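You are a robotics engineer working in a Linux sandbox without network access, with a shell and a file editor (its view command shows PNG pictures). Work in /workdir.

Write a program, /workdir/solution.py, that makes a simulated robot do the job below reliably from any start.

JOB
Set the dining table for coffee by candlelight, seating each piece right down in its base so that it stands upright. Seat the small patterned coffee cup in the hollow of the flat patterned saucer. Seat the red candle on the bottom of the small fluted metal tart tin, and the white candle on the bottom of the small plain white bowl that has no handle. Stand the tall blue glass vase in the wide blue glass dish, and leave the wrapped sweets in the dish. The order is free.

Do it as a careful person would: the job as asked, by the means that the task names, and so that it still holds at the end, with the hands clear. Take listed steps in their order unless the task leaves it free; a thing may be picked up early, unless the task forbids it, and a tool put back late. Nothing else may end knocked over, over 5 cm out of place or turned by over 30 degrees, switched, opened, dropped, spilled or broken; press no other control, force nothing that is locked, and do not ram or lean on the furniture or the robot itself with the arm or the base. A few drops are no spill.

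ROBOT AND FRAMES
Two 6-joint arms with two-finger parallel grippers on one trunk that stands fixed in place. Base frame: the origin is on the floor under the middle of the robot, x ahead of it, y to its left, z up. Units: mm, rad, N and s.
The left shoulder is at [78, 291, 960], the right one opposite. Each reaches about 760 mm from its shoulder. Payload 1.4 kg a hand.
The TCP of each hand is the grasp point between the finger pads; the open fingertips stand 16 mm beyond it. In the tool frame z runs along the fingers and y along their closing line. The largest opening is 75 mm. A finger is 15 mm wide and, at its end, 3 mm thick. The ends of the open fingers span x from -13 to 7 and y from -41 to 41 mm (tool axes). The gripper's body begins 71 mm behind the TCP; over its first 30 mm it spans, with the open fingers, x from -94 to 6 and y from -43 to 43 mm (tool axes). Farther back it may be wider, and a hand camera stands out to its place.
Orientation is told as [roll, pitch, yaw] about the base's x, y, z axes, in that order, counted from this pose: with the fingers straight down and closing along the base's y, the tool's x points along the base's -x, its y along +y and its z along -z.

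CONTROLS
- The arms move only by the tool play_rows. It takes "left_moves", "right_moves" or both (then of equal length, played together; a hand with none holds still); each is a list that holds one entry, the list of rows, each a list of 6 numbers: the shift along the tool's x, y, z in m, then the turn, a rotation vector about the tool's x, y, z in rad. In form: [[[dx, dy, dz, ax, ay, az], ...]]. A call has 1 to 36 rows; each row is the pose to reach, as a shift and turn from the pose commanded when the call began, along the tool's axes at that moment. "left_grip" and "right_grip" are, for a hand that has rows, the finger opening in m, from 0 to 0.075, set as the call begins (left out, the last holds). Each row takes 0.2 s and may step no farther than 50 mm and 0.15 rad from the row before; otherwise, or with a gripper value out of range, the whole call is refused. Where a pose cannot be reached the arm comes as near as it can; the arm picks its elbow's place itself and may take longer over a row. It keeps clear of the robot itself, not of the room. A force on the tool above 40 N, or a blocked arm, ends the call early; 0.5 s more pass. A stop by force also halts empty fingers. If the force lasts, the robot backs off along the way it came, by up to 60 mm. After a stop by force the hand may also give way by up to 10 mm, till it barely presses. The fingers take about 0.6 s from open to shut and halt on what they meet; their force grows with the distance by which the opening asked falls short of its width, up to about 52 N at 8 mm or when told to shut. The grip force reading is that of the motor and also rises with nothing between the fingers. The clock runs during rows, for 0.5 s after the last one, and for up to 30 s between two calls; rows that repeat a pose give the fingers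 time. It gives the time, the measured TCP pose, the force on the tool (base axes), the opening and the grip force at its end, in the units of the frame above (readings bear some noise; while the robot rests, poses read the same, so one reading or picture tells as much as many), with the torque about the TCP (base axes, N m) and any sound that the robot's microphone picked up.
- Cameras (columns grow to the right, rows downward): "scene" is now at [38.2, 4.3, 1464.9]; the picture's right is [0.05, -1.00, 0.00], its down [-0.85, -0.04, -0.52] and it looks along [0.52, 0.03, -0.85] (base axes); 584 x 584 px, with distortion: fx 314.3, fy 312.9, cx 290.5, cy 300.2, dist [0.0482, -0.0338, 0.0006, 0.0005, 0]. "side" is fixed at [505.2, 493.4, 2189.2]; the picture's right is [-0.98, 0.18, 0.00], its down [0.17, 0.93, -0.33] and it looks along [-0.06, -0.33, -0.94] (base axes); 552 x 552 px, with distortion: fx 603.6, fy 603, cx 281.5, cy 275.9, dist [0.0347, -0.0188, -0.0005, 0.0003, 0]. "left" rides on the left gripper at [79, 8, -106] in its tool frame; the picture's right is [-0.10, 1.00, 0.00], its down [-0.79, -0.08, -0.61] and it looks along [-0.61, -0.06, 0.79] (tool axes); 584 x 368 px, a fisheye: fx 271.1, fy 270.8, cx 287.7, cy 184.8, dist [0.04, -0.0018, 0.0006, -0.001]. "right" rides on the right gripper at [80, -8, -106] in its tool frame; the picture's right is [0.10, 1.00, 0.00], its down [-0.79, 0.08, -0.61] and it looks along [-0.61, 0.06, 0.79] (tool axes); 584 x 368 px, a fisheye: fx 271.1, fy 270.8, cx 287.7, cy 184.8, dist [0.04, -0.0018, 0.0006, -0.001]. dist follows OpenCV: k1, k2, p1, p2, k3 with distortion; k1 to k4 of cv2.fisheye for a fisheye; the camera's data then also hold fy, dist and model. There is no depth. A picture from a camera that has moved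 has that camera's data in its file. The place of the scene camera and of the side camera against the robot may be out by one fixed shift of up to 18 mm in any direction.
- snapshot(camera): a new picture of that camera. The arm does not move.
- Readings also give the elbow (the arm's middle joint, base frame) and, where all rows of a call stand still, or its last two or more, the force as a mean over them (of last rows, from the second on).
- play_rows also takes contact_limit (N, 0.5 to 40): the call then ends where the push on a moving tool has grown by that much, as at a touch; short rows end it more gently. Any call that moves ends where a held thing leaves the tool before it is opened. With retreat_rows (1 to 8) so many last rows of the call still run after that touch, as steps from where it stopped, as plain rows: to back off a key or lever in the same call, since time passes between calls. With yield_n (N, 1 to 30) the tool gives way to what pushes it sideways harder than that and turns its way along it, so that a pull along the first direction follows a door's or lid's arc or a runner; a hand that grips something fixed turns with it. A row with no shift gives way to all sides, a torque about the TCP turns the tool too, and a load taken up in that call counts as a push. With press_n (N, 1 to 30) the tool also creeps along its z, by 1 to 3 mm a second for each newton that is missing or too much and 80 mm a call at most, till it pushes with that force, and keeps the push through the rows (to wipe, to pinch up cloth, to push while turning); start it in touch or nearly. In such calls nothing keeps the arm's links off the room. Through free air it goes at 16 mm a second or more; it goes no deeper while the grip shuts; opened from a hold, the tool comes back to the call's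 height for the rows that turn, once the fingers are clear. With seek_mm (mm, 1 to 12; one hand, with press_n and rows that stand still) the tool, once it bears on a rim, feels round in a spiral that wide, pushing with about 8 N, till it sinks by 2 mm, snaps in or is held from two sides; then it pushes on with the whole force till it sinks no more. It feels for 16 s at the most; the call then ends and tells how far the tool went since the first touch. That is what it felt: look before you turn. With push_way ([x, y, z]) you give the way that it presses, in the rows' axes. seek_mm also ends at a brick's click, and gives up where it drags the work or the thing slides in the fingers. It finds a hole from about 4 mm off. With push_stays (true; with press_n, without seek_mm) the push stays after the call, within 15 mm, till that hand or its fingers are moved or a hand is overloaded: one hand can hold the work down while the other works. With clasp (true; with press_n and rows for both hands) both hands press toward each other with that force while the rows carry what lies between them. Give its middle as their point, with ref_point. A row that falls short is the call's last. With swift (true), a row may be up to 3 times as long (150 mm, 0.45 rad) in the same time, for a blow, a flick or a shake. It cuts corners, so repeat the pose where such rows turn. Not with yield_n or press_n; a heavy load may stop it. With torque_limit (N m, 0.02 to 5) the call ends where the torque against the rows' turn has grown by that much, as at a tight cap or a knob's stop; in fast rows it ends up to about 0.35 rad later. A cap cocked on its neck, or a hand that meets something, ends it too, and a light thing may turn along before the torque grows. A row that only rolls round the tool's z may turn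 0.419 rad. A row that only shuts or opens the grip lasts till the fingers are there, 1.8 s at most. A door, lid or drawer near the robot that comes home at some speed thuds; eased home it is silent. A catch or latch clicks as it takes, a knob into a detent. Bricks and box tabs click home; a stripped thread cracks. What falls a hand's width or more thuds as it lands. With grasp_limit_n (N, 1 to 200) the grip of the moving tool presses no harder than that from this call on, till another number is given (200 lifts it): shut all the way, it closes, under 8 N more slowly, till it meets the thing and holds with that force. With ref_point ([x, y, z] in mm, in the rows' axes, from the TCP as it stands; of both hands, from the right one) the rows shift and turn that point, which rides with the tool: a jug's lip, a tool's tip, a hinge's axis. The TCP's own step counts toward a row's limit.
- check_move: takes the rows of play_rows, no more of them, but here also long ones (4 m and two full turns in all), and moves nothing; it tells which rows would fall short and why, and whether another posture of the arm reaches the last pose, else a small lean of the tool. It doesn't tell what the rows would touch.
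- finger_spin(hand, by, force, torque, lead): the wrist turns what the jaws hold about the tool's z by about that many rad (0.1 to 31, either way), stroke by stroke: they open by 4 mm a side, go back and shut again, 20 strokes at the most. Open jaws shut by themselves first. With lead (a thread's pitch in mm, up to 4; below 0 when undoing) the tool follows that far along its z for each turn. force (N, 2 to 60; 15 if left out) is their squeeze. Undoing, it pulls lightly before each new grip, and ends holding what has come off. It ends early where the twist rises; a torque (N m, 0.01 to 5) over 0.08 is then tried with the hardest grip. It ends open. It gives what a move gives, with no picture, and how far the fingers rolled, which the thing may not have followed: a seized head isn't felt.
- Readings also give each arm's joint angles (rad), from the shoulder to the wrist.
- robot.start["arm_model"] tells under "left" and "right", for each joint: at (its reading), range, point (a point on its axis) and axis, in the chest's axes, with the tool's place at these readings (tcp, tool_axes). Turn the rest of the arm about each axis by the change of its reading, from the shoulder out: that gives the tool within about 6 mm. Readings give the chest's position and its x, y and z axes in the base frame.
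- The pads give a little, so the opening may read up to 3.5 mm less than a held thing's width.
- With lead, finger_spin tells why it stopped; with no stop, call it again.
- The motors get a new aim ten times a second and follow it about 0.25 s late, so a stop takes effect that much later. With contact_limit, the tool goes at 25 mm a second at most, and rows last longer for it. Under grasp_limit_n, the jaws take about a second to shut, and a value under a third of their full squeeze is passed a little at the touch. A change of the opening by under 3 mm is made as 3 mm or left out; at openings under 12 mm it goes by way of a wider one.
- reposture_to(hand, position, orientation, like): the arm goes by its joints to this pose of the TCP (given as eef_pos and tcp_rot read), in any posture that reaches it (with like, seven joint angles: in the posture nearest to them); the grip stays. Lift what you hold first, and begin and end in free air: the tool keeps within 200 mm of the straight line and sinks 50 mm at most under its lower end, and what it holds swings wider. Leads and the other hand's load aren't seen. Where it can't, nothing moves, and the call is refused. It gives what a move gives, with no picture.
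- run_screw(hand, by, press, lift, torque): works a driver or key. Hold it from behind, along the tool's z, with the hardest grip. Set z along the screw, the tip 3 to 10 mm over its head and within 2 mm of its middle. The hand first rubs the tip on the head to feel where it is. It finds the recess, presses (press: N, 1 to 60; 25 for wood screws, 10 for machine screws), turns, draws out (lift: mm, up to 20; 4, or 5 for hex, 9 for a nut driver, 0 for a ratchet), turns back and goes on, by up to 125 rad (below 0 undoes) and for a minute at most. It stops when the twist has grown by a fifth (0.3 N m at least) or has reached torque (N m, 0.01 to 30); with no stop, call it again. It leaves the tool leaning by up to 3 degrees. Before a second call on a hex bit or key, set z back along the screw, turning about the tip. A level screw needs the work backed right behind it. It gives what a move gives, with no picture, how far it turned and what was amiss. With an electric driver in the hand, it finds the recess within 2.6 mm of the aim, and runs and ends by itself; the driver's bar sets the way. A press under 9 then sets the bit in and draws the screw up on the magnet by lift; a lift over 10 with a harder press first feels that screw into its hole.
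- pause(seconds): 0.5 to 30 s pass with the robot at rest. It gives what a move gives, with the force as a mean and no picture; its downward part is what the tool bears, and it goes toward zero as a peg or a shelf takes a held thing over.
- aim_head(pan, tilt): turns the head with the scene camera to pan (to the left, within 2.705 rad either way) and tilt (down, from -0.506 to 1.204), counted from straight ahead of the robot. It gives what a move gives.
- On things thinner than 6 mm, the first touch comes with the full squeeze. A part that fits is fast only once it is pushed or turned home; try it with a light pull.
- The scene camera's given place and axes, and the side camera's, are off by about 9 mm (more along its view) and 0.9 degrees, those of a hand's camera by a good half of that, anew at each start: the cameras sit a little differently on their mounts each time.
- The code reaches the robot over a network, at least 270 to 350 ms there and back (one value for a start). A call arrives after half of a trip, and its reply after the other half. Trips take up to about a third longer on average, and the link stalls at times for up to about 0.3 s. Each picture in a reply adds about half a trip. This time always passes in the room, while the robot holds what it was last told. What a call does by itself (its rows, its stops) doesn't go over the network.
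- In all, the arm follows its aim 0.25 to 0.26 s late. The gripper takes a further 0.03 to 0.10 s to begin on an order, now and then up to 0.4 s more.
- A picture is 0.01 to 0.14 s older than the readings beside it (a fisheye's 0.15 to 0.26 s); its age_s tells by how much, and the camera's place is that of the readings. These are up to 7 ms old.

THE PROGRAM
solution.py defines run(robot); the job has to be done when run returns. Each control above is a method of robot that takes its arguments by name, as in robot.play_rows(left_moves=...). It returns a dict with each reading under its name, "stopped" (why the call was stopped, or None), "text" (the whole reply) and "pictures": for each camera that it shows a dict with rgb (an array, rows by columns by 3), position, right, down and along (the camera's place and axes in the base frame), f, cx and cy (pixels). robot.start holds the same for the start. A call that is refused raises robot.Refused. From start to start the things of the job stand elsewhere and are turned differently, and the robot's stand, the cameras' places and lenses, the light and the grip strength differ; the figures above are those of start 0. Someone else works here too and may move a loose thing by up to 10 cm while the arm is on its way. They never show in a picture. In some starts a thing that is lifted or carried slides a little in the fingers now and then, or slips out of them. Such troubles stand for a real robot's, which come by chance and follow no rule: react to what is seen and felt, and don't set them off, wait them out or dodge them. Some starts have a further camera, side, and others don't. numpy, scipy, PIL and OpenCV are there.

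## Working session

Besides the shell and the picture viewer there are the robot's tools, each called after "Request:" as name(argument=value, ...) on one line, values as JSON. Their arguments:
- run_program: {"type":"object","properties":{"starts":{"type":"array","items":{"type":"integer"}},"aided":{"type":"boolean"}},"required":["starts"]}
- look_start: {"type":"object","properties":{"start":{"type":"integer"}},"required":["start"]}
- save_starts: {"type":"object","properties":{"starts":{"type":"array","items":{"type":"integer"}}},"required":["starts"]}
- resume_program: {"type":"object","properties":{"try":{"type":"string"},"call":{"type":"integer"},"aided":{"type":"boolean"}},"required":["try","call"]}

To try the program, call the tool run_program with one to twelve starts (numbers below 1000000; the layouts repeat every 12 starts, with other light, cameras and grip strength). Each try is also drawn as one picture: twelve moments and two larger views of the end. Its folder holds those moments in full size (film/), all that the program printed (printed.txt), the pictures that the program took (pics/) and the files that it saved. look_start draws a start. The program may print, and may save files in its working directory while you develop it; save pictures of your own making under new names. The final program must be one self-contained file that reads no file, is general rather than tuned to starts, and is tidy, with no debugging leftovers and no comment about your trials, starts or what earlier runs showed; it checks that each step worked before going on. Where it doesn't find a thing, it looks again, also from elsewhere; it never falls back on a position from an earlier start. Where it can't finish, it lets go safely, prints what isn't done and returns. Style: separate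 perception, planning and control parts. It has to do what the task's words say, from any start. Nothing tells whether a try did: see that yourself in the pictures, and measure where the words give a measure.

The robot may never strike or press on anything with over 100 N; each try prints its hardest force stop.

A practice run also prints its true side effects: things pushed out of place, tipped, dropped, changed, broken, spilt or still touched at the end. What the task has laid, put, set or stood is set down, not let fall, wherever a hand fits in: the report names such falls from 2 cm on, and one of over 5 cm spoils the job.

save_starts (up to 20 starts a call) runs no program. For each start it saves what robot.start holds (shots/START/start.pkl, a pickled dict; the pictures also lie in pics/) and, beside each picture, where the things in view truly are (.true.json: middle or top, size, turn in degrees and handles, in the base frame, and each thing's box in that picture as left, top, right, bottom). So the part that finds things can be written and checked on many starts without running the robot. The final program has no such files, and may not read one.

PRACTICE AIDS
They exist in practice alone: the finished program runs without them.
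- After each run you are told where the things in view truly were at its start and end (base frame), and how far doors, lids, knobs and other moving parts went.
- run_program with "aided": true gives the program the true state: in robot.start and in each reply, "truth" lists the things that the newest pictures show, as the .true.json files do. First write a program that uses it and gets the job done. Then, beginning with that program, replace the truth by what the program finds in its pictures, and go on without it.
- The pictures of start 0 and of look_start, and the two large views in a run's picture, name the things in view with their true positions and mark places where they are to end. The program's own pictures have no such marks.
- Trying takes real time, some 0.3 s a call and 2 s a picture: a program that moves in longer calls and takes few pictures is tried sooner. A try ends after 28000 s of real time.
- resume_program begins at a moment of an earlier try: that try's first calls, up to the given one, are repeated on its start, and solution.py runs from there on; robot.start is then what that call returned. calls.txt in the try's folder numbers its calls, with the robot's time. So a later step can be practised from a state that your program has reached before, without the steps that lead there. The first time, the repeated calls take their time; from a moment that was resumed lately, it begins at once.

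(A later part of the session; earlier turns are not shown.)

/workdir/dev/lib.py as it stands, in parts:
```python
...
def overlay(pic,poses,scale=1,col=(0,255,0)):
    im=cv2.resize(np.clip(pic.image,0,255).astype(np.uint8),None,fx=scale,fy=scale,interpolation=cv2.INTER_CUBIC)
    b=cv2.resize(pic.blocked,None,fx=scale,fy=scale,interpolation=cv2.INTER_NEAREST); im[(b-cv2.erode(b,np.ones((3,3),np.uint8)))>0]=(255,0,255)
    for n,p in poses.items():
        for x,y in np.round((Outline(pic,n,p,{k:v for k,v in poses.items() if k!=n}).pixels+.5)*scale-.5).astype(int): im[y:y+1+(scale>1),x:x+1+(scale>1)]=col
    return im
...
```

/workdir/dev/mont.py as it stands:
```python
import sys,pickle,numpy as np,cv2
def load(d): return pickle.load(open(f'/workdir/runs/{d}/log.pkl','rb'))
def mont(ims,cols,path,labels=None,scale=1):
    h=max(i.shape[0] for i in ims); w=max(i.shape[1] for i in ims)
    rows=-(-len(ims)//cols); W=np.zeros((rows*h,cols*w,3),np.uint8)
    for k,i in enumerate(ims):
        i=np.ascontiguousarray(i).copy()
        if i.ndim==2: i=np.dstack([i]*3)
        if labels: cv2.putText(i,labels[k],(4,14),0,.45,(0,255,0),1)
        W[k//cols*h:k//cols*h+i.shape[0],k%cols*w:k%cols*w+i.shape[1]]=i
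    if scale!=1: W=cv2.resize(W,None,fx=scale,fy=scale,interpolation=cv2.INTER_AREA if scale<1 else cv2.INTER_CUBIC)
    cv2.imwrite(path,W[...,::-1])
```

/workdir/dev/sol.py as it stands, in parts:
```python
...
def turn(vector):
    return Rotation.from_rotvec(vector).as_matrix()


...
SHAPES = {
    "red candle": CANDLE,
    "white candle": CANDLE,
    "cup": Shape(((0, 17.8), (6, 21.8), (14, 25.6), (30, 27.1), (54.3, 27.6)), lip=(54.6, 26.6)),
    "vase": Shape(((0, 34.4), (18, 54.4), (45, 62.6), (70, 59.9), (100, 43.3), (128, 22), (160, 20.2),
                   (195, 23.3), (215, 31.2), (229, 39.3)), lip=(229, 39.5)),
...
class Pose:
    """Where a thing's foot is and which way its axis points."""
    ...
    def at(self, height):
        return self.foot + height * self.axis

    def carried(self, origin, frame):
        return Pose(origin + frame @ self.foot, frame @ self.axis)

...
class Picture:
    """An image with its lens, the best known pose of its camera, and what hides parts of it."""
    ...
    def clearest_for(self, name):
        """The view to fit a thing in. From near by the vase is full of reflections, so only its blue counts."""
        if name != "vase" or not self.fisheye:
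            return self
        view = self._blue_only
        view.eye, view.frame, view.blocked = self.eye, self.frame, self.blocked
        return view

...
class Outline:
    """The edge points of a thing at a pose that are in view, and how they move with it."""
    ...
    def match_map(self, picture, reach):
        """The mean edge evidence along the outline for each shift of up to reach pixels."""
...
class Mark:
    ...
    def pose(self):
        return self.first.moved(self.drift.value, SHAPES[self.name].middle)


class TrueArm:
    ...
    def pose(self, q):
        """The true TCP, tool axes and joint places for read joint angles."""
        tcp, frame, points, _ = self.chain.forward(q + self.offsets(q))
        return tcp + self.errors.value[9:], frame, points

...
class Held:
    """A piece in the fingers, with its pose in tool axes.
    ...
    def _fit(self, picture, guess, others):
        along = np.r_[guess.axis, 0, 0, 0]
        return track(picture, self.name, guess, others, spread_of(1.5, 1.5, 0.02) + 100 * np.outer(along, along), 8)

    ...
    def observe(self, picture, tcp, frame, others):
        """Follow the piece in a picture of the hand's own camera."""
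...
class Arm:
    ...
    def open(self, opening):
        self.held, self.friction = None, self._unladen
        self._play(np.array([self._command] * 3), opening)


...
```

```bash
cd /workdir; cat src/f_control.py src/g_job.py src/z_dev.py
```

```text
# ======================================================================================
# Control
# ======================================================================================

DEAD_BAND = np.array([4, 13, 13, 11, 5, 4]) / 1000      # how far each joint trails its command, at a guess
GIVE = np.array([8.3, 8.3, 8.5, 63, 63, 63]) / 1e6      # how far each joint yields, for each N mm that it bears
DRAG = 1.4 / 1e6                                        # and how much its dead band grows with that
HEAVY = 3.0                                             # N
MOST_ROWS = 36
FREE, LADEN, CAREFUL, GENTLE = 28, 18, 9, 3             # paces, in mm a row


class Friction:
    """Learns how each joint trails its command: by a steady lag, and by a further one against the motion.

    The robot never tells its commanded pose, so the error of the one reckoned here is learnt along with them.
    """

    def __init__(self, chain):
        self.chain, self.weight = chain, 0.0
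        self.steady, self.opposing = np.zeros(6), DEAD_BAND.copy()
        self._doubt = np.diag(np.square(np.r_[0.7 * DEAD_BAND, DEAD_BAND / 3, [2] * 3, [0.006] * 3]))

    def carrying(self, weight):
        """A copy of this model for as long as the hand bears that weight."""
        model = deepcopy(self)
        model.weight = weight
        model.unsettle(steady=0.15 + 0.1 * weight, opposing=0.03 * weight)
        return model

    def torques(self, q):
        tcp, _, points, axes = self.chain.forward(q)
        return (np.cross(tcp - points, -self.weight * UP) * axes).sum(-1)

    def lag(self, q, directions):
        torques = self.torques(q)
        return self.steady - GIVE * torques + directions * (self.opposing + DRAG * np.abs(torques))

    def unsettle(self, steady=0.0, opposing=0.0, command=0.0):
        """Allow for a change: in the lags by these shares of the dead band, in the commanded pose by so many mm."""
        self._doubt += np.diag(np.square(np.r_[steady * DEAD_BAND, opposing * DEAD_BAND,
                                               [command] * 3, [command / 300] * 3]))

    def learn(self, q, directions, command, command_rates):
        """Take in where a command has left the joints; returns the shift and turn that the command is off by."""
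        moved = directions != 0
        terms = np.hstack([np.eye(6), np.diag(directions), -command_rates])[moved]
        gain = self._doubt @ terms.T @ np.linalg.inv(terms @ self._doubt @ terms.T + 0.001 ** 2 * np.eye(len(terms)))
        step = gain @ (command - q - self.lag(q, directions))[moved]
        self._doubt -= gain @ terms @ self._doubt
        self.steady = np.clip(self.steady + step[:6], -0.05, 0.05)
        self.opposing = np.clip(self.opposing + step[6:12], 0.1 * DEAD_BAND, 3 * DEAD_BAND)
        return step[12:]


class Arm:
    """One arm with its hand. Postures are joint angles as read; poses are true ones."""

    def __init__(self, robot, side):
        start = robot.start
        self.robot, self.side = robot, side
        self.chain = Chain(start["arm_model"][side], start["chest position"], start["chest axes"])
        self.true = TrueArm(side, self.chain)
        self.friction = self._unladen = Friction(self.chain)
        self.held = None
        self._read(start)
        self._command = self.q

    @property
    def pose(self):
        return self.true.pose(self.q)[:2]

    @property
    def held_pose(self):
        return self.held.pose.carried(*self.pose)

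    def read_pose(self, tcp, frame):
        self.q, _ = self.chain.inverse(tcp, frame, self.q)

    def _read(self, reply):
        self.q = np.array(reply[f"{self.side}_joint angles"])[self.chain.joints]
        frame = Rotation.from_euler("xyz", reply[f"{self.side}_tcp_rot"]).as_matrix() @ FINGERS_DOWN
        self.read_pose(reply[f"{self.side}_eef_pos"], frame)
        self.width = reply[f"{self.side}_width"]

    def _play(self, commands, opening=None, **options):
        """Send commanded postures as rows; tells whether all were in reach, and raises Trouble at a stop."""
        tcp, frame, _, _ = self.chain.forward(np.vstack([self._command, commands]))
        rows = np.c_[(tcp[1:] - tcp[0]) @ frame[0] / 1000, turn_of(frame[0].T @ frame[1:])]
        options[f"{self.side}_moves"] = [rows.tolist()]
        if opening is not None:
            options[f"{self.side}_grip"] = opening / 1000
        try:
            reply = self.robot.play_rows(**options)
        except self.robot.Refused as refusal:
            raise Trouble(f"the {self.side} arm refused to move: {refusal}") from refusal
        self._read(reply)
        self._command = commands[-1]
        lost = self.held if self.held and self.width < GRIPS[self.held.name].width - 12 else None
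        if lost:
            self.held, self.friction = None, self._unladen
        whole = not reply["stopped"] and not any("out of reach" in key for key in reply)
        if not whole:
            self._command = self._resting(self.q)
            for model in {self.friction, self._unladen}:
                model.unsettle(command=8)
        if lost:
            raise Slip(lost.name, self.pose[0])
        if reply["stopped"]:
            raise Trouble(f"the {self.side} arm stopped: {reply['stopped']}")
        return whole

    def _resting(self, q):
        """The command that just keeps the joints from sinking under what the hand bears."""
        return q + self.friction.lag(q, 0.7 * np.clip(self.friction.torques(q) / 800, -1, 1))

    def _distances(self, path):
        """The length of each step of a path, with turns counted as lengths."""
        tcp, frame, _, _ = self.chain.forward(path)
        turns = np.linalg.norm(turn_of(np.swapaxes(frame[:-1], 1, 2) @ frame[1:]), axis=1)
        return np.maximum(np.linalg.norm(np.diff(tcp, axis=0), axis=1), 320 * turns)

    def _ramp(self, start, end, longest):
        return list(np.linspace(start, end, 2 + int(self._distances(np.array([start, end]))[0] / longest))[1:])

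    def follow(self, path, pace, touching=False):
        """Take the joints along a path, easing in and out; touching: it may end against something."""
        steps = np.maximum(self._distances(path), 220 * np.abs(np.diff(path, axis=0)).max(1)) + 1e-6
        along = np.r_[0, np.cumsum(steps)]
        count, heavy = int(along[-1] / pace) + 3, self.friction.weight > HEAVY
        at, directions, commands = self.q, np.zeros(6), [self._command]
        speeds = np.minimum(np.minimum(np.arange(count), np.arange(count)[::-1]) + 1, 3)
        stations = np.cumsum(speeds) / speeds.sum() * along[-1]
        for q in np.array([np.interp(stations, along, angles) for angles in path.T]).T:
            moving = np.abs(q - at) > 0.0006
            directions = np.where(moving, np.sign(q - at), directions)
            at = np.where(moving, q, at)
            command = np.where(directions != 0, at + self.friction.lag(at, directions), commands[-1])
            if heavy:
                command = np.where(directions != 0, command, self._resting(at))
            commands += self._ramp(commands[-1], command, 28 if heavy else 44)
        farthest = commands[-1]
        lifting = directions * self.friction.torques(at) < -400
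        if heavy and lifting.any():
            # A call that ends with the tool far below its command counts as blocked, so let friction bear its share.
            commands += [farthest] * 2 + self._ramp(farthest, np.where(lifting, self._resting(at), farthest), 44)
        if len(commands) > MOST_ROWS + 1:
            half = int(np.clip(np.searchsorted(along, along[-1] / 2), 1, len(path) - 2))
            self.follow(path[:half + 1], pace)
            return self.follow(np.vstack([self.q, path[half + 1:]]), pace, touching)
        whole = self._play(np.array(commands[1:]))
        self.friction.unsettle(steady=0.03 + along[-1] / 900, opposing=0.02 + along[-1] / 1500)
        if whole and not touching:
            self._learn(directions, farthest)

    def _learn(self, directions, farthest):
        tcp, frame, points, axes = self.chain.forward(self._command)
        centre = self.chain.tcp
        rates = np.linalg.inv(np.c_[np.cross(axes, centre - points), axes].T)
        error = self.friction.learn(self.q, directions, farthest, rates)
        twist = turn(error[3:])
        self._command, _ = self.chain.inverse(centre + error[:3] + twist @ (tcp - centre), twist @ frame, self._command)

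    def reach(self, goal, pace=CAREFUL, within=np.inf, touching=False):
        """Go straight to a tool pose, and on until the TCP is within so many mm of it (twice that in height)."""
        for _ in range(3):
            path, met = self.true.reading_for(*straight(self.pose, goal), self.q)
            if np.linalg.norm(self.true.pose(path[-1])[0] - goal[0]) > 8 and not met[-1]:
                raise Trouble(f"the {self.side} hand cannot reach there")
            self.follow(np.vstack([self.q, path[1:]]), pace, touching)
            if np.linalg.norm((self.pose[0] - goal[0]) * [1, 1, 0.5]) <= within:
                break

    def shut(self, force):
        self._play(np.array([self._command] * 8), 0, grasp_limit_n=force)

    def take_up(self, held):
        """From now on the hand bears this piece."""
        self.held, self.friction = held, self._unladen.carrying(GRIPS[held.name].weight)

    def let_go(self, opening):
        """Hand the piece's weight over to what it stands on, stop pushing, and open the fingers."""
        self.friction = self._unladen
        self.friction.unsettle(steady=0.3, opposing=0.1)
        self._play(np.array(self._ramp(self._command, self._resting(self.q), 12)))
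        self.open(opening)

    def open(self, opening):
        self.held, self.friction = None, self._unladen
        self._play(np.array([self._command] * 3), opening)


# ======================================================================================
# The job
# ======================================================================================

MOST_ATTEMPTS = 6               # for each piece
SETBACKS = (Trouble, ValueError, LookupError, cv2.error)
LOOSE = 9                       # a piece that slides this far as it is lifted is set back and taken anew
SIGHT_ERROR = 1.5               # how far a piece may seem off centre without being so
HOVER = 10                      # how high above its place a piece is centred


def park_pose(side):
    return np.array([240.0, 480 * SIDES[side], 1030]), tool_frame(0.7 * SIDES[side], 0.2)


def viewpoints(side):
    """Poses from which a hand's camera overlooks its half of the table."""
    sign = SIDES[side]
    return [(np.array([x, y * sign, z], float), tool_frame(yaw * sign, slant))
            for x, y, z, yaw, slant in ((390, 300, 1000, 0, 0.3), (420, 160, 1030, -0.3, 0.45),
                                        (400, 460, 1020, 0.1, 0.4))]


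class Job:
    def __init__(self, robot):
        self.arms = {side: Arm(robot, side) for side in SIDES}
        self.lookout = Lookout(robot, self.arms)
        self.survey = self.lookout.survey
        self.planner = Planner(self.lookout, self.arms)
        self.at_piece = {}          # for a hand that is round a piece, that piece's grip

    def run(self):
        self.lookout.aim_head(*HEAD_AHEAD)
        attempts = dict.fromkeys(BASE_OF, 0)
        self.attempt("survey", self.take_stock)
        while todo := [name for name in BASE_OF if not self.is_seated(name) and attempts[name] < MOST_ATTEMPTS]:
            name = min(todo, key=lambda piece: attempts[piece] // 2)
            attempts[name] += 1
            self.attempt(name, self.carry, name)
            for arm in self.arms.values():
                self.attempt(f"{arm.side} hand", self.come_free, arm)
            self.attempt("survey", self.take_stock)
        for name, base in BASE_OF.items():
            print(f"The {name} is {'' if self.is_seated(name) else 'NOT '}seated in the {base}.")

    def attempt(self, subject, step, *arguments):
        """Take a step; if it doesn't work out, say so and go on."""
        try:
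            step(*arguments)
        except SETBACKS as setback:
            print(f"{subject}: {setback}")
            if isinstance(setback, Slip):
                self.lookout.note_dropped(setback.name, setback.place)

    def is_seated(self, name):
        marks, base = self.survey.marks, BASE_OF[name]
        if name not in marks or base not in marks or not marks[name].confirmed or marks[name].misses:
            return False
        piece, seat = marks[name].pose, seat_in(base, marks[base].pose)
        return (gap(piece.foot, seat.foot) < GRIPS[name].tolerance + SIGHT_ERROR and piece.lean < 0.09
                and piece.foot[2] - seat.foot[2] < GRIPS[name].tolerance * 0.7)

    # ---- looking around ----

    def take_stock(self):
        """Draw both hands back and look over the table."""
        for arm in self.arms.values():
            self.park(arm)
        covered = {base for name, base in BASE_OF.items() if self.is_seated(name)}
        self.lookout.look("scene", *(name for name in SHAPES if name not in covered))

    def calibrate(self, arm):
        """Have a hand's camera look at the known things, which tells how that arm truly lies."""
        for viewpoint in viewpoints(arm.side):
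            if not self.lookout.calibrated(arm.side):
                self.travel(arm, viewpoint)
                self.lookout.look(arm.side)
        self.park(arm)
        if not self.lookout.calibrated(arm.side):
            raise Trouble(f"the {arm.side} hand's camera makes out too little")

    def look_for(self, names):
        """Look from more and more places until all these things are found."""
        def missing():
            return [name for name in names if name not in self.survey.marks]

        for pan in (0.35, -0.35):
            if missing():
                self.lookout.aim_head(pan, HEAD_AHEAD[1])
                self.lookout.look("scene", *missing())
                self.lookout.aim_head(*HEAD_AHEAD)
        for arm in self.arms.values():
            for viewpoint in viewpoints(arm.side):
                if missing():
                    self.travel(arm, viewpoint)
                    self.lookout.look(arm.side, *missing())
                    self.park(arm)
        if missing():
            self.lookout.dropped.update(RIGHTABLE.intersection(missing()))
            raise Trouble(f"not to be seen: {', '.join(missing())}")

    def examine(self, name):
        """See from near by how a piece that was dropped has come to rest."""
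        place = self.survey.things[name].at(SHAPES[name].middle)
        arm = self.planner.nearest_arm(place)
        for view in self.planner.close_views(arm, place):
            self.travel(arm, view)
            self.lookout.look(arm.side, name)
        if name not in self.survey.marks or self.survey.marks[name].rough:
            raise Trouble("it does not show how it lies")
        if not self.survey.things[name].fallen:
            self.lookout.dropped.remove(name)

    # ---- moving about ----

    def travel(self, arm, goal):
        arm.follow(self.planner.route(arm, goal), LADEN if arm.held else FREE)

    def park(self, arm):
        goal = park_pose(arm.side)
        if np.linalg.norm(arm.pose[0] - goal[0]) > 40:
            self.travel(arm, goal)

    def back_off(self, arm, *wanted):
        """Draw an open hand away from the piece that it is at, looking at it on the way."""
        tcp, frame = arm.pose
        for stand_off in self.at_piece.pop(arm.side).stand_offs[::-1][:2]:
            arm.reach((stood_off(tcp, frame, stand_off), frame))
            if wanted:
                self.lookout.look(arm.side, *wanted)

    def come_free(self, arm):
        """Whatever has happened, set down what the hand still holds and get it clear."""
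        if arm.held:
            for spot in self.planner.free_spots(arm.held.name, arm.held_pose.foot, 6):
                if arm.held and self.planner.yaw_to_put(arm, spot, None) is not None:
                    self.attempt(arm.held.name, self.put, arm, spot)
        if arm.held:
            tcp, frame = arm.pose
            self.touch_down(arm, (tcp + (TABLE - arm.held_pose.foot[2]) * UP, frame))
            self.lookout.note_dropped(arm.held.name, tcp)
            arm.let_go(WIDE_OPEN)
        if arm.side in self.at_piece:
            arm.open(max(arm.width, self.at_piece[arm.side].release))
            self.back_off(arm)
        if arm.width < WIDE_OPEN - 3:
            arm.open(WIDE_OPEN)

    # ---- carrying a piece ----

    def carry(self, name):
        for arm in self.arms.values():
            self.calibrate(arm)
        self.look_for([name, BASE_OF[name]])
        if name in self.lookout.dropped:
            self.examine(name)
        plan = self.planner.plan(name)
        if plan is None:
            raise Trouble("no hand can take it to its base")
        arm = self.arms[plan.side]
        for other in self.arms.values():
            if other is not arm:
                self.park(other)
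        if stood := self.pick(arm, plan):
            loose = arm.held.slide > LOOSE and stood.foot[2] < TABLE + 2
            self.put(arm, Pose(stood.foot) if loose else plan.spot)

    def pick(self, arm, plan):
        """Take a piece and lift it; returns where it stood, or None if a closer look shows it seated already."""
        name, grip = plan.name, GRIPS[plan.name]
        planned = self.survey.things[name]

        def goal(stand_off):
            return tool_for(plan.grasp, self.survey.things[name], plan.yaw, stand_off)

        def check():
            if name not in self.lookout.look(arm.side, name):
                raise Trouble("it is no longer where it was")
            if gap(self.survey.things[name].foot, planned.foot) > 20:
                raise Trouble("it has been moved")

        self.travel(arm, goal(grip.stand_offs[0]))
        check()
        if self.is_seated(name):
            return None
        if arm.width > plan.opening + 3:
            arm.open(plan.opening)
        for stand_off in grip.stand_offs[1:]:
            arm.reach(goal(stand_off), LADEN, within=5)
            check()
        self.at_piece[arm.side] = grip
        for _ in range(3):
            arm.reach(goal((0, 0)), within=2.5)
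            check()
            if np.linalg.norm(arm.pose[0] - goal((0, 0))[0]) < 5:
                break
        else:
            raise Trouble("the hand does not get round it")
        arm.shut(grip.force)
        if abs(arm.width - grip.width) > 4:
            raise Trouble(f"the fingers shut to {arm.width:.0f} mm")
        stood = self.survey.marks.pop(name).pose
        pose = stood.within(*arm.pose)
        arm.take_up(Held(name, Pose(pose.foot * [1, 0, 1], unit(pose.axis * [1, 0, 1]))))
        self.lookout.look(arm.side)
        tcp, frame = arm.pose
        arm.reach((tcp + lift_over(name)[0] * UP, frame), within=5)
        self.lookout.look(arm.side)
        return stood

    def look_at_held(self, arm, base):
        """Look at the piece in the hand and at any base: with the scene camera if the hand's own doesn't show that."""
        if base is None:
            self.lookout.look(arm.side)
        elif not any(base in self.lookout.look(camera, base) for camera in (arm.side, "scene")):
            raise Trouble(f"the {base} is not to be seen")

    @staticmethod
    def touch_down(arm, pose):
        """Lower the hand to a pose and beyond, until what it holds comes to rest."""
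        tcp, frame = pose
        for depth in (6, 12, 20):
            arm.reach((tcp - depth * UP, frame), GENTLE, touching=True)
            if arm.pose[0][2] > tcp[2] - depth + 2.5:
                return

    def put(self, arm, spot):
        """Set the held piece down in its base, or else at the spot, and draw back."""
        held, grip = arm.held, GRIPS[arm.held.name]
        base = None if spot else BASE_OF[held.name]
        aim, tolerance = (grip.aim, grip.tolerance) if base else (6, 20)

        def target():
            return spot or self.planner.seat(held.name)

        yaw, resting = None, False
        for step in range(12):
            pose, leeway = arm.held_pose, 1 + step / 6
            off, above = gap(pose.foot, target().foot), pose.foot[2] - target().foot[2]
            askew = angle_between(pose.axis, target().axis)
            if resting and max(off, above) < 0.5 * tolerance * leeway:
                break
            resting = False
            if yaw is None or off > 10 + 2 * aim or askew > 0.15:
                yaw = self.planner.yaw_to_put(arm, target(), base)
                if yaw is None:
                    raise Trouble("its place is out of reach")
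                self.travel(arm, tool_for(held.pose, target(), yaw, lift_over(held.name, base)))
                self.look_at_held(arm, base)
                continue
            if off > aim * leeway or above > 1.8 * HOVER or askew > 0.06 * leeway:
                arm.reach(tool_for(held.pose, target(), yaw, (HOVER, 0)), within=aim)
            else:
                self.touch_down(arm, tool_for(held.pose, target(), yaw))
                resting = True
            self.lookout.look(arm.side)
        else:
            raise Trouble("it does not settle in its place")
        arm.let_go(grip.release)
        if base:
            self.survey.place(base, self.survey.things[base], NUDGED)
        left = Pose(np.r_[pose.foot[:2], target().foot[2]], target().axis)
        self.survey.place(held.name, left, FALLEN if left.fallen else SET_DOWN if base else NUDGED)
        if not left.fallen:
            self.lookout.dropped.discard(held.name)
        self.back_off(arm, held.name)


def run(robot):
    Job(robot).run()


# ---- dev only ----
import pickle, time, traceback
class Rec:
    def __init__(s, robot):
        s.r = robot; s.start = robot.start; s.Refused = robot.Refused; s.log = [('start', {}, robot.start, '')]; s.t0 = time.time()
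    def __getattr__(s, name):
        def call(**k):
            tag = '>'.join(f.name for f in traceback.extract_stack()[:-1] if f.name not in ('run', '<module>', '_play', 'main'))[-70:]
            if time.time() - s.t0 > REAL_LIMIT: raise SystemExit('dev time limit')
            r = getattr(s.r, name)(**k)
            r['_real'] = time.time() - s.t0
            if 'pictures' in r: r['pictures'].pop('side', None)
            s.log.append((name, k, r, tag))
            return r
        return call
REAL_LIMIT = 3600
_attempt = Job.attempt
def _traced(self, subject, step, *a):
    def go():
        try: step(*a)
        except Trouble: print('[%d]' % len(REC.log), end=' '); raise
        except Exception: traceback.print_exc(); raise
    return _attempt(self, subject, go)
Job.attempt = _traced
_run = run
def run(robot):
    global REC
    REC = rec = Rec(robot); t = time.process_time()
    try:
        DEV(rec)
    except SystemExit as e:
        print(e)
    finally:
        print('calls', len(rec.log), 'cpu %.0f real %.0f' % (time.process_time() - t, time.time() - rec.t0))
        pickle.dump(rec.log, open('log.pkl', 'wb'))
DEV = _run
```

```bash
cd /workdir; cat dev/t33.py; cat dev/replay.py; ls; ls -la dev/*.pkl *.pkl 2>/dev/null; df -h . | tail -1; free -m
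```

```text
"""dumps, for the runs of one batch, every picture of a held piece and every move with one"""
from replay import *
import sol,copy,io,contextlib
out=[];moves=[]
def true_of(L,i,name):
    for x in L[i][2].get('truth') or []:
        nm=NAMES.get(x['name']) or (('red candle' if x['centre'][1]>60 else 'white candle') if x['name']=='votive candle' else None)
        if nm==name and 'centre' in x:
            c=np.array(x['centre'],float)
            if nm=='cup': a=np.radians(x['yaw']); c[:2]-=10*np.array([np.cos(a),np.sin(a)])
            return c,x.get('tilt')
for d in sorted(glob.glob('/workdir/runs/%s_*'%sys.argv[1])):
    d=os.path.basename(d); L=load(d); R=Replay(L); job=Job(R); oo=sol.Held.observe; ids={}
    def obs(h,p,tcp,frame,others):
        arm=[a for a in job.arms.values() if a.held is h][0]
        rec=dict(run=d,i=R.i,hold=ids.setdefault(h,R.i),name=h.name,data={k:v for k,v in p._data.items()},eye=p.eye,frame=p.frame,blocked=p.blocked.copy(),tcp=tcp,tool=frame,others={n:(o.foot,o.axis) for n,o in others.items()},taken=(h._taken.foot,h._taken.axis),true=true_of(L,R.i,h.name),read=arm.chain.forward(arm.q)[:2],width=arm.width)
        oo(h,p,tcp,frame,others); rec['pose']=(h.pose.foot,h.pose.axis); out.append(rec)
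    sol.Held.observe=obs
    for a in job.arms.values():
        def wrap(a):
            f=a.follow
            def follow(path,pace,touching=False):
                g=a.true.pose(path[-1])[0]; s=a.pose[0]; h=a.held; f(path,pace,touching)
                if h:
                    b=BASE_OF[h.name]; bp=job.survey.things.get(b)
                    moves.append(dict(run=d,i=R.i,name=h.name,touch=touching,pace=pace,start=s,goal=g,end=a.pose[0],frame=a.pose[1],q=a.q,pivot=a.chain.pivot,true=true_of(L,R.i,h.name),base=true_of(L,R.i,b),est=a.held_pose.foot,seat=bp and seat_in(b,bp).foot))
            a.follow=follow
        wrap(a)
    try:
        with contextlib.redirect_stdout(io.StringIO()): job.run()
    except End as e: print(d,e)
    sol.Held.observe=oo
pickle.dump(out,open('/workdir/dev/hold_%s.pkl'%sys.argv[1],'wb')); pickle.dump(moves,open('/workdir/dev/move_%s.pkl'%sys.argv[1],'wb'))
print(len(out),len(moves))
"""replay.py run [first last]: runs the job against the recorded replies, with a trace"""
from lib import *
import sol,time
class End(BaseException): pass
class Replay:
    class Refused(Exception): pass
    def __init__(s,L): s.L=L; s.start=L[0][2]; s.i=0; s.stop=len(L)-1
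    def __getattr__(s,name):
        def call(**k):
            if s.i>=s.stop: raise End('end')
            n,kk,r,t=s.L[s.i+1]
            if n!=name or k.get('camera')!=kk.get('camera'): raise End(f'diverged at {s.i+1}: {name} vs {n} {t}')
            s.i+=1; return r
        return call
def brief(th):
    o=[]
    for x in th or []:
        if 'centre' in x and 'sweet' not in x['name'] and 'book' not in x['name']: o.append((x['name'],tuple(x['centre']),x.get('tilt')))
    return o
def trace(d,first=0,last=None,pics=()):
    L=load(d); R=Replay(L); R.stop=min(last or 1e9,R.stop); job=Job(R); lk=spy(job); look=lk.look; ims=[];lab=[]; old={}
    def tlook(cam,*w):
        seen=look(cam,*w); i=R.i
        ch=[]
        for n,c,t in brief(L[i][2].get('truth')):
            key=n+('L' if n=='votive candle' and c[1]>60 else '')
            if key in old and old[key]!=(c,t): ch.append('%s %s t%s'%(key[-7:],[int(v) for v in c],t))
            old[key]=(c,t)
        if i>=first:
            s='%d look %s %s'%(i,cam[0],''.join(sorted(n[0] if n!='dish' else 'D' for n in seen)))
            for n in w[:2] if len(w)<4 else ():
                if n in lk.survey.marks: p=lk.survey.things[n]; s+=' %s%s%s'%(n[:4],p.foot,' l%.1f'%np.degrees(p.lean) if p.lean>.01 else '')
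            for a in job.arms.values():
                if a.held: p=a.held.pose.carried(*a.pose); s+=' held%s l%.1f in%s%s'%(p.foot,np.degrees(p.lean),a.held.pose.foot,'')
            print(s,'| TRUE' if ch else '',*ch)
        if i in pics: ims.append(overlay(lk.pic,lk._others(lk.pic,None))); lab.append(str(i))
        return seen
    lk.look=tlook
    for a in job.arms.values():
        def wrap(a):
            f=a.follow
            def follow(path,pace,touching=False):
                g=a.true.pose(path[-1])[0]
                try: f(path,pace,touching)
                finally:
                    r=L[R.i][2]
                    if R.i>=first: print('%d %s %s to%s err%s w%.1f F%s'%(R.i,a.side[0],'T' if touching else '',g.round(),a.pose[0]-g,a.width,np.round(r.get(a.side+'_contact_force',0))))
            a.follow=follow
        wrap(a)
    try: job.run()
    except End as e: print(e)
    if ims: mont(ims,3,'../view/a.png',lab)
    return job
if __name__=='__main__':
    a=sys.argv; trace(a[1],*map(int,a[2:4]),pics=[int(v) for v in a[4:]])
dev
pics
runs
shots
solution.py
src
src_b10
src_b11
src_b12
src_b13
src_b16
src_v1
start0
view
-rw-r--r-- 1 agent agent     83359 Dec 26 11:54 dev/cams.pkl
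-rw-r--r-- 1 agent agent 217984894 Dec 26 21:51 dev/hold_013.pkl
-rw-r--r-- 1 agent agent 254173817 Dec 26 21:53 dev/hold_016.pkl
-rw-r--r-- 1 agent agent      3493 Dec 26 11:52 dev/mounts.pkl
-rw-r--r-- 1 agent agent    146056 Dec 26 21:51 dev/move_013.pkl
-rw-r--r-- 1 agent agent    185803 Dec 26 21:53 dev/move_016.pkl
-rw-r--r-- 1 agent agent 140820719 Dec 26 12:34 dev/set.pkl
/dev/vda        252G  7.0G   75G   9% /
               total        used        free      shared  buff/cache   available
Mem:            3984         366        3576          13         274        3617
Swap:              0           0           0
```

```bash
cd /workdir/dev; cat lib.py | head -40; cat > t35.py <<'EOF'
"""t35.py BATCH [v]: Held.observe against the truth"""
from lib import *
import sol,time,collections
recs=pickle.load(open('/workdir/dev/hold_%s.pkl'%sys.argv[1],'rb'))
H=collections.OrderedDict()
for r in recs: H.setdefault((r['run'],r['hold']),[]).append(r)
bad=0;n=0;t0=time.time();E=[]
for k,rs in H.items():
    h=Held(rs[0]['name'],Pose(*rs[0]['taken'])); lines=[]; e0=None; flag=False
    for r in rs:
        p=Picture(r['data']); p.eye,p.frame,p.blocked=r['eye'],r['frame'],r['blocked']
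        before=h.pose
        h.observe(p,r['tcp'],r['tool'],{n_:Pose(*o) for n_,o in r['others'].items()})
        w=h.pose.carried(r['tcp'],r['tool']); c=w.at(SHAPES[h.name].middle)
        if r['true'] is None: continue
        e=c-r['true'][0]; e0=e if e0 is None else e0
        dz=(e-e0)[2]; dt=np.degrees(w.lean)-(r['true'][1] or 0); n+=1
        b=abs(dz)>7 or abs(dt)>8; bad+=b; flag|=b; E.append((dz,dt))
        lines.append('   %d dz %.1f dxy %s lean %.0f true %s slide %.1f %s %s'%(r['i'],dz,(e-e0)[:2].round(1),np.degrees(w.lean),r['true'][1],h.slide,'CHANGED' if h.pose is not before else '','BAD' if b else ''))
    if flag or (len(sys.argv)>2 and any('CHANGED' in l for l in lines)): print(k,h.name); print('\n'.join(lines))
print('pictures',n,'bad',bad,'rms',np.sqrt(np.mean(np.square(E),0)),'time %.0f'%(time.time()-t0))
EOF
export OMP_NUM_THREADS=1; (python3 t35.py 013 v > /tmp/a13.txt &  python3 t35.py 016 v > /tmp/a16.txt; wait); cat /tmp/a13.txt /tmp/a16.txt
```

```text
import sys; sys.dont_write_bytecode=True
import glob,pickle,json,sys,os
_src=''.join(open(f).read() for f in sorted(glob.glob('/workdir/%s/[a-y]_*.py'%os.environ.get('SRC','src'))))
open('/workdir/dev/sol.%d'%os.getpid(),'w').write(_src); os.replace('/workdir/dev/sol.%d'%os.getpid(),'/workdir/dev/sol.py')
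from sol import *
from mont import load,mont
np.set_printoptions(precision=1,suppress=True,linewidth=200)
NAMES={'tart tin':'tin','coffee cup':'cup','coffee saucer':'saucer','grounds cup':'bowl','blue glass dish':'dish','blue dish':'dish','blue glass vase':'vase'}
def parse_truth(things,o=None):
    o={} if o is None else o
    for x in things:
        nm=NAMES.get(x['name'])
        c=np.array(x.get('centre',x.get('top')),float)
        if x['name']=='votive candle': nm='red candle' if c[1]>60 else 'white candle'
        if nm is None: continue
        if nm=='cup': a=np.radians(x['yaw']); c[:2]-=10*np.array([np.cos(a),np.sin(a)]); o['_handle']=a
        o[nm]=np.r_[c[:2],x['foot_top_z'][0] if 'foot_top_z' in x else TABLE]
    return o
def shot_truth(s):
    o={}
    for f in glob.glob(f'/workdir/shots/{s}/pics/*.true.json'): parse_truth(json.load(open(f))['things'],o)
    return o
def overlay(pic,poses,scale=1,col=(0,255,0)):
    im=cv2.resize(np.clip(pic.image,0,255).astype(np.uint8),None,fx=scale,fy=scale,interpolation=cv2.INTER_CUBIC)
    b=cv2.resize(pic.blocked,None,fx=scale,fy=scale,interpolation=cv2.INTER_NEAREST); im[(b-cv2.erode(b,np.ones((3,3),np.uint8)))>0]=(255,0,255)
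    for n,p in poses.items():
        for x,y in np.round((Outline(pic,n,p,{k:v for k,v in poses.items() if k!=n}).pixels+.5)*scale-.5).astype(int): im[y:y+1+(scale>1),x:x+1+(scale>1)]=col
    return im
def log_truth(L,upto=None):
    o={}
    for n,k,r,t in L[:upto]: parse_truth(r.get('truth') or [],o)
    return o
class Feed:
    def __init__(s,L): s.start=L[0][2]; s.next=None
    def snapshot(s,camera): return s.next
    def aim_head(s,**k): pass
def feed(L):
    """yields (i,job,camera) at each snapshot, with the arms' readings set"""
    f=Feed(L); job=Job(f)
    for i,(n,k,r,t) in enumerate(L):
('013_start48', 72) white candle
   72 dz 0.0 dxy [0. 0.] lean 0 true 0 slide 0.0  
   74 dz -0.0 dxy [0.2 0.8] lean 0 true 1 slide 12.8 CHANGED 
   76 dz 0.4 dxy [0.1 0.5] lean 0 true 1 slide 12.8  
   78 dz 0.2 dxy [0.2 0.7] lean 0 true 1 slide 12.8  
   80 dz -0.7 dxy [-0.4  0.7] lean 0 true 1 slide 12.8  
('013_start48', 97) white candle
   97 dz 0.0 dxy [0. 0.] lean 0 true 0 slide 0.0  
   99 dz 0.5 dxy [-0.3  1.3] lean 0 true 0 slide 0.0  
   101 dz -0.5 dxy [-0.4  1.5] lean 0 true 0 slide 0.0  
   105 dz 0.8 dxy [0.1 3.1] lean 0 true 2 slide 9.4 CHANGED 
   108 dz 0.4 dxy [0.2 1.5] lean 0 true 2 slide 9.4  
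   110 dz 0.1 dxy [0.5 1.6] lean 0 true 3 slide 9.4  
pictures 253 bad 0 rms [1.4 0.6] time 55
('016_start59', 104) cup
   104 dz 0.0 dxy [0. 0.] lean 0 true 0 slide 0.0  
   106 dz 15.0 dxy [ 0.3 -2.7] lean 0 true 5 slide 0.0  BAD
   108 dz -0.8 dxy [ 0.4 -1.2] lean 7 true 7 slide 14.3 CHANGED 
   110 dz -1.1 dxy [ 0.2 -0.4] lean 0 true 0 slide 14.3  
   112 dz -1.3 dxy [ 0.3 -1.1] lean 0 true 0 slide 14.3  
('016_start84', 44) red candle
   44 dz 0.0 dxy [0. 0.] lean 0 true 0 slide 0.0  
   46 dz 1.6 dxy [-0.6  0.5] lean 0 true 0 slide 0.0  
   48 dz 0.5 dxy [ 0.9 -0.4] lean 0 true 1 slide 22.9 CHANGED 
   50 dz 0.2 dxy [ 0.5 -0.9] lean 0 true 2 slide 22.9  
   52 dz -0.5 dxy [ 0.  -1.1] lean 0 true 1 slide 22.9  
('016_start84', 102) cup
   102 dz 0.0 dxy [0. 0.] lean 0 true 1 slide 0.0  
   104 dz 0.5 dxy [-0.3  0.1] lean 1 true 1 slide 0.0  
   106 dz 31.3 dxy [-4.2 -1.3] lean 0 true 21 slide -11.8 CHANGED BAD
   110 dz 24.3 dxy [0.1 0.2] lean 4 true 5 slide -11.8  BAD
   112 dz 23.8 dxy [6.2 0.4] lean 3 true 6 slide -11.8  BAD
   116 dz -12.4 dxy [17.6 -2.9] lean 1 true 71 slide -11.8  BAD
   118 dz -15.6 dxy [16.7 -4.2] lean 2 true 75 slide -11.8  BAD
   122 dz -13.8 dxy [16.8 -3.8] lean 2 true 75 slide -11.8  BAD
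   124 dz -13.5 dxy [17.1 -3.2] lean 1 true 73 slide -11.8  BAD
   126 dz -14.4 dxy [17.6 -3.7] lean 1 true 73 slide -11.8  BAD
('016_start84', 214) cup
   214 dz 0.0 dxy [0. 0.] lean 85 true 86 slide 0.0  
   216 dz -0.3 dxy [-0.3 -0.2] lean 85 true 86 slide 0.0  
   219 dz 6.7 dxy [-5.6  2. ] lean 0 true 1 slide 0.0  
   222 dz 7.2 dxy [-5.1  3.1] lean 0 true 1 slide 0.0  BAD
   224 dz 7.0 dxy [-5.7  4.2] lean 1 true 1 slide 0.0  
('016_start87', 77) white candle
   77 dz 0.0 dxy [0. 0.] lean 1 true 0 slide 0.0  
   79 dz 0.9 dxy [ 0.7 -1.2] lean 1 true 1 slide 16.1 CHANGED 
   81 dz 1.1 dxy [ 0. -2.] lean 0 true 1 slide 16.1  
   83 dz 0.0 dxy [ 0.7 -1.5] lean 1 true 1 slide 16.1  
   85 dz -0.2 dxy [ 0.9 -1.4] lean 0 true 1 slide 16.1  
('016_start87', 102) white candle
   102 dz 0.0 dxy [0. 0.] lean 0 true 0 slide 0.0  
   104 dz 0.5 dxy [0.8 0.4] lean 1 true 0 slide 17.0 CHANGED 
   106 dz 0.7 dxy [-0.4 -0.7] lean 0 true 1 slide 17.0  
   108 dz 0.5 dxy [ 0.2 -0.4] lean 0 true 1 slide 17.0  
   110 dz -0.4 dxy [ 1.1 -0.6] lean 1 true 0 slide 17.0  
('016_start89', 70) white candle
   70 dz 0.0 dxy [0. 0.] lean 0 true 0 slide 0.0  
   72 dz 0.6 dxy [-0.1  0.7] lean 0 true 0 slide 0.0  
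   74 dz -2.2 dxy [0.5 1.6] lean 0 true 0 slide 7.9 CHANGED 
   78 dz -0.5 dxy [ 1.3 -0.6] lean 0 true 0 slide 7.9  
   82 dz -0.7 dxy [ 1.1 -0.7] lean 0 true 1 slide 7.9  
   84 dz -1.9 dxy [ 1.5 -3.5] lean 1 true 0 slide 7.9  
('016_start91', 70) white candle
   70 dz 0.0 dxy [0. 0.] lean 1 true 0 slide 0.0  
   72 dz 1.3 dxy [0.8 0.2] lean 1 true 0 slide 0.0  
   74 dz -2.6 dxy [8.7 0.6] lean 0 true 1 slide 0.0  
   78 dz -1.4 dxy [5.  2.7] lean 1 true 1 slide 0.0  
   82 dz -2.3 dxy [5.4 2.3] lean 0 true 0 slide 0.0  
   84 dz -0.3 dxy [4.6 1.5] lean 1 true 4 slide 0.0  
   88 dz 1.0 dxy [5.3 1.2] lean 1 true 3 slide 0.0  
   90 dz 0.8 dxy [5.2 1.7] lean 0 true 2 slide 0.0  
   92 dz -0.1 dxy [5.4 1.2] lean 1 true 3 slide 0.0  
   94 dz 2.7 dxy [5.4 1.8] lean 0 true 2 slide 0.0  
   96 dz 4.0 dxy [5.5 1. ] lean 1 true 4 slide 0.0  
   99 dz 4.6 dxy [4.9 1.5] lean 0 true 3 slide 0.0  
   101 dz 3.7 dxy [6.6 0.9] lean 2 true 3 slide 0.0  
   104 dz 5.0 dxy [6.  1.1] lean 0 true 1 slide 0.0  
   106 dz -2.5 dxy [2.9 5.1] lean 0 true 1 slide 7.6 CHANGED 
   108 dz -2.1 dxy [2.8 4.9] lean 1 true 0 slide 7.6  
   110 dz -2.7 dxy [2.5 3.7] lean 0 true 1 slide 7.6  
('016_start91', 161) cup
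   161 dz 0.0 dxy [0. 0.] lean 0 true 0 slide 0.0  
   163 dz 4.1 dxy [-0.3 -3.7] lean 0 true 7 slide 13.8 CHANGED 
   165 dz 4.3 dxy [-3.4 -0.2] lean 1 true 8 slide 13.8  
   167 dz 3.5 dxy [-2.9 -0.1] lean 0 true 7 slide 13.8  
   169 dz -0.1 dxy [0.7 0. ] lean 1 true 2 slide 13.8  
('016_start91', 185) cup
   185 dz 0.0 dxy [0. 0.] lean 0 true 0 slide 0.0  
   187 dz 0.9 dxy [0.2 0.3] lean 0 true 0 slide 0.0  
   189 dz 5.3 dxy [-4.1 -2.8] lean 23 true 23 slide 8.9 CHANGED 
   191 dz 2.0 dxy [-3.2 -2.3] lean 0 true 1 slide 8.9  
   193 dz 2.3 dxy [-2.  -1.7] lean 0 true 1 slide 8.9  
   195 dz 1.4 dxy [-2.1 -0.3] lean 0 true 1 slide 8.9  
('016_start93', 22) vase
   22 dz 0.0 dxy [0. 0.] lean 0 true 0 slide 0.0  
   24 dz 4.9 dxy [6.  1.9] lean 1 true 8 slide 12.1 CHANGED 
   26 dz 4.6 dxy [5.6 0.9] lean 0 true 7 slide 12.1  
   28 dz 5.5 dxy [6.1 0. ] lean 0 true 7 slide 12.1  
   30 dz 4.4 dxy [ 6.4 -1. ] lean 2 true 5 slide 12.1  
('016_start93', 80) red candle
   80 dz 0.0 dxy [0. 0.] lean 0 true 0 slide 0.0  
   82 dz 0.2 dxy [-1.3 -0.4] lean 1 true 1 slide 19.2 CHANGED 
   84 dz -0.3 dxy [-2.2  1. ] lean 1 true 1 slide 19.2  
   86 dz -0.7 dxy [-2.3  0.1] lean 1 true 2 slide 19.2  
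   88 dz -0.5 dxy [-2.2 -0.2] lean 1 true 1 slide 19.2  
pictures 295 bad 10 rms [3.8 9.5] time 59
```

```bash
cd /workdir/dev; cat > t36.py <<'EOF'
from lib import *
import sol,time,collections
recs=pickle.load(open('/workdir/dev/hold_016.pkl','rb'))
want={('016_start84',106),('016_start84',110),('016_start59',106),('016_start91',163),('016_start93',24),('016_start91',189)}
H=collections.OrderedDict()
for r in recs: H.setdefault((r['run'],r['hold']),[]).append(r)
ims=[];lab=[]
for k,rs in H.items():
    if not any((r['run'],r['i']) in want for r in rs): continue
    h=Held(rs[0]['name'],Pose(*rs[0]['taken']))
    for j,r in enumerate(rs):
        p=Picture(r['data']); p.eye,p.frame,p.blocked=r['eye'],r['frame'],r['blocked']; oth={n_:Pose(*o) for n_,o in r['others'].items()}
        if j==0: h.observe(p,r['tcp'],r['tool'],oth); look0=h._look; print(k,h.name,'taken',h._taken,'look',look0)
        if (r['run'],r['i']) in want:
            v=p.clearest_for(h.name); res=[]
            for slide in range(-12,33,4):
                for sw in np.arange(-5,6)*0.14:
                    pose=Pose(look0.at(-slide),look0.axis).carried(r['tcp'],r['tool']@turn([0,sw,0]))
                    o=Outline(v,h.name,pose,oth)
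                    if len(o)>=12: res.append((o.match_map(v,6).max(),slide,sw,pose))
            res.sort(key=lambda x:-x[0]); print(r['i'],'true',r['true'])
            fits=[]
            for s,sl,sw,pose in res[:6]:
                f=h._fit(v,pose,oth); fits.append(f)
                if f: print('   %.2f slide %d swing %.2f -> %.2f share %.2f'%(s,sl,sw,f.score,f.share),f.pose.at(SHAPES[h.name].middle)-r['true'][0],'lean %.0f'%np.degrees(f.pose.lean))
            f=max(fits,key=score_of)
            ims.append(overlay(p,{h.name:f.pose})); lab.append('%s %d'%(r['run'],r['i']))
mont(ims,3,'../view/a.png',lab)
EOF
export OMP_NUM_THREADS=1; python3 t36.py
```

```text
('016_start59', 104) cup taken Pose(foot=array([14.3,  0. , 31.8]), axis=array([-0.4, -0. , -0.9])) look Pose(foot=array([13.6,  0.4, 31.2]), axis=array([-0.4, -0. , -0.9]))
106 true (array([442.3, -73. , 853. ]), 5)
   0.52 slide 16 swing -0.14 -> 0.53 share 0.69 [ 1.9 -2.3  1.9] lean 8
   0.50 slide 12 swing -0.14 -> 0.63 share 0.68 [ 2.1 -3.3  2.7] lean 6
   0.46 slide 16 swing -0.28 -> 0.50 share 0.71 [ 3.4  0.4 -0.3] lean 17
   0.45 slide 16 swing 0.00 -> 0.44 share 0.66 [ 1.7 -3.5  4.2] lean 1
   0.44 slide 20 swing -0.28 -> 0.47 share 0.72 [ 3.9  1.4 -0.4] lean 16
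   0.42 slide 12 swing 0.00 -> 0.45 share 0.66 [ 1.7 -3.6  4.2] lean 1
('016_start84', 102) cup taken Pose(foot=array([11.7, -0. , 31.7]), axis=array([-0.4,  0. , -0.9])) look Pose(foot=array([11.1, -0.9, 30.6]), axis=array([-0.4,  0. , -0.9]))
106 true (array([ 497.9, -279.5,  862. ]), 21)
   0.69 slide -12 swing 0.42 -> 0.71 share 0.28 [-1.2 -2.7 32.9] lean 23
   0.58 slide -12 swing 0.56 -> 0.61 share 0.28 [-0.6 -2.9 31.3] lean 30
   0.55 slide -12 swing -0.70 -> 0.57 share 0.41 [-18.2  -4.9  41.3] lean 42
   0.52 slide -4 swing -0.70 -> 0.58 share 0.42 [-16.9  -4.8  40.2] lean 42
   0.52 slide -8 swing -0.70 -> 0.58 share 0.41 [-17.7  -4.9  40.8] lean 42
   0.51 slide 20 swing -0.42 -> 0.51 share 0.70 [ 6.6 -3.9  1.5] lean 25
110 true (array([ 504.1, -280.8,  850. ]), 5)
   0.52 slide 16 swing 0.00 -> 0.61 share 0.66 [-0.2 -2.6 -1.8] lean 5
   0.46 slide 12 swing 0.00 -> 0.60 share 0.65 [-0.3 -2.6 -1.8] lean 5
   0.45 slide 12 swing 0.14 -> 0.46 share 0.63 [-1.6 -2.6  0.7] lean 3
   0.44 slide 20 swing 0.00 -> 0.60 share 0.67 [ 1.2 -1.6 -2.4] lean 5
   0.42 slide 16 swing 0.14 -> 0.47 share 0.63 [-1.6 -2.1  0.7] lean 3
   0.41 slide -12 swing -0.56 -> 0.45 share 0.31 [-6.1 -4.5 26.4] lean 37
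('016_start91', 161) cup taken Pose(foot=array([13.3, -0. , 33.1]), axis=array([-0.4,  0. , -0.9])) look Pose(foot=array([13.3, -0.7, 32.1]), axis=array([-0.4,  0. , -0.9]))
163 true (array([ 471. , -146.1,  852. ]), 7)
   0.55 slide 16 swing -0.14 -> 0.59 share 0.69 [-15.6  -9.2   3.2] lean 8
   0.55 slide 12 swing -0.14 -> 0.63 share 0.68 [-15.2  -9.6   3.5] lean 7
   0.49 slide 20 swing -0.14 -> 0.58 share 0.68 [-15.6  -9.    3.1] lean 9
   0.45 slide 16 swing -0.28 -> 0.52 share 0.70 [-14.8  -8.1   1.6] lean 15
   0.42 slide 16 swing 0.00 -> 0.45 share 0.66 [-15.9 -10.    5.1] lean 1
   0.40 slide 20 swing -0.28 -> 0.42 share 0.71 [-13.8  -5.8   0.7] lean 16
('016_start91', 185) cup taken Pose(foot=array([11.8, -0. , 32.4]), axis=array([-0.4,  0. , -0.9])) look Pose(foot=array([11.9, -0.2, 31.4]), axis=array([-0.4,  0. , -0.9]))
189 true (array([ 467.1, -302.9,  873. ]), 23)
   0.53 slide -12 swing -0.56 -> 0.52 share 0.35 [-28.2  -9.9  19.2] lean 33
   0.51 slide -8 swing -0.56 -> 0.52 share 0.38 [-25.8 -10.1  17.1] lean 32
   0.49 slide 8 swing -0.42 -> 0.60 share 0.55 [-20.2  -9.6   6.5] lean 24
   0.45 slide 12 swing -0.56 -> 0.45 share 0.59 [-16.2 -10.4   5.7] lean 34
   0.44 slide 4 swing -0.56 -> 0.43 share 0.58 [-20.4 -10.    6.3] lean 32
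   0.43 slide 4 swing -0.42 -> 0.60 share 0.54 [-20.5  -9.8   6.5] lean 24
('016_start93', 22) vase taken Pose(foot=array([163. ,   0. ,  13.8]), axis=array([-1. , -0. , -0.1])) look Pose(foot=array([163.5,  -1. ,  14.2]), axis=array([-1. ,  0. , -0.1]))
24 true (array([618., 373., 940.]), 8)
   0.52 slide 16 swing 0.14 -> 0.58 share 0.24 [ 4.6 -0.9 -0.4] lean 10
   0.51 slide 20 swing 0.14 -> 0.52 share 0.26 [ 4.5 -0.3  0.3] lean 10
   0.49 slide 16 swing 0.00 -> 0.71 share 0.26 [12.8  1.8  4. ] lean 2
   0.49 slide 12 swing -0.14 -> 0.54 share 0.26 [19.6  4.1  9.7] lean 7
   0.49 slide 12 swing 0.00 -> 0.61 share 0.27 [14.2  1.6  5.2] lean 2
   0.44 slide 8 swing -0.14 -> 0.58 share 0.29 [21.3  3.2  9.6] lean 7
```

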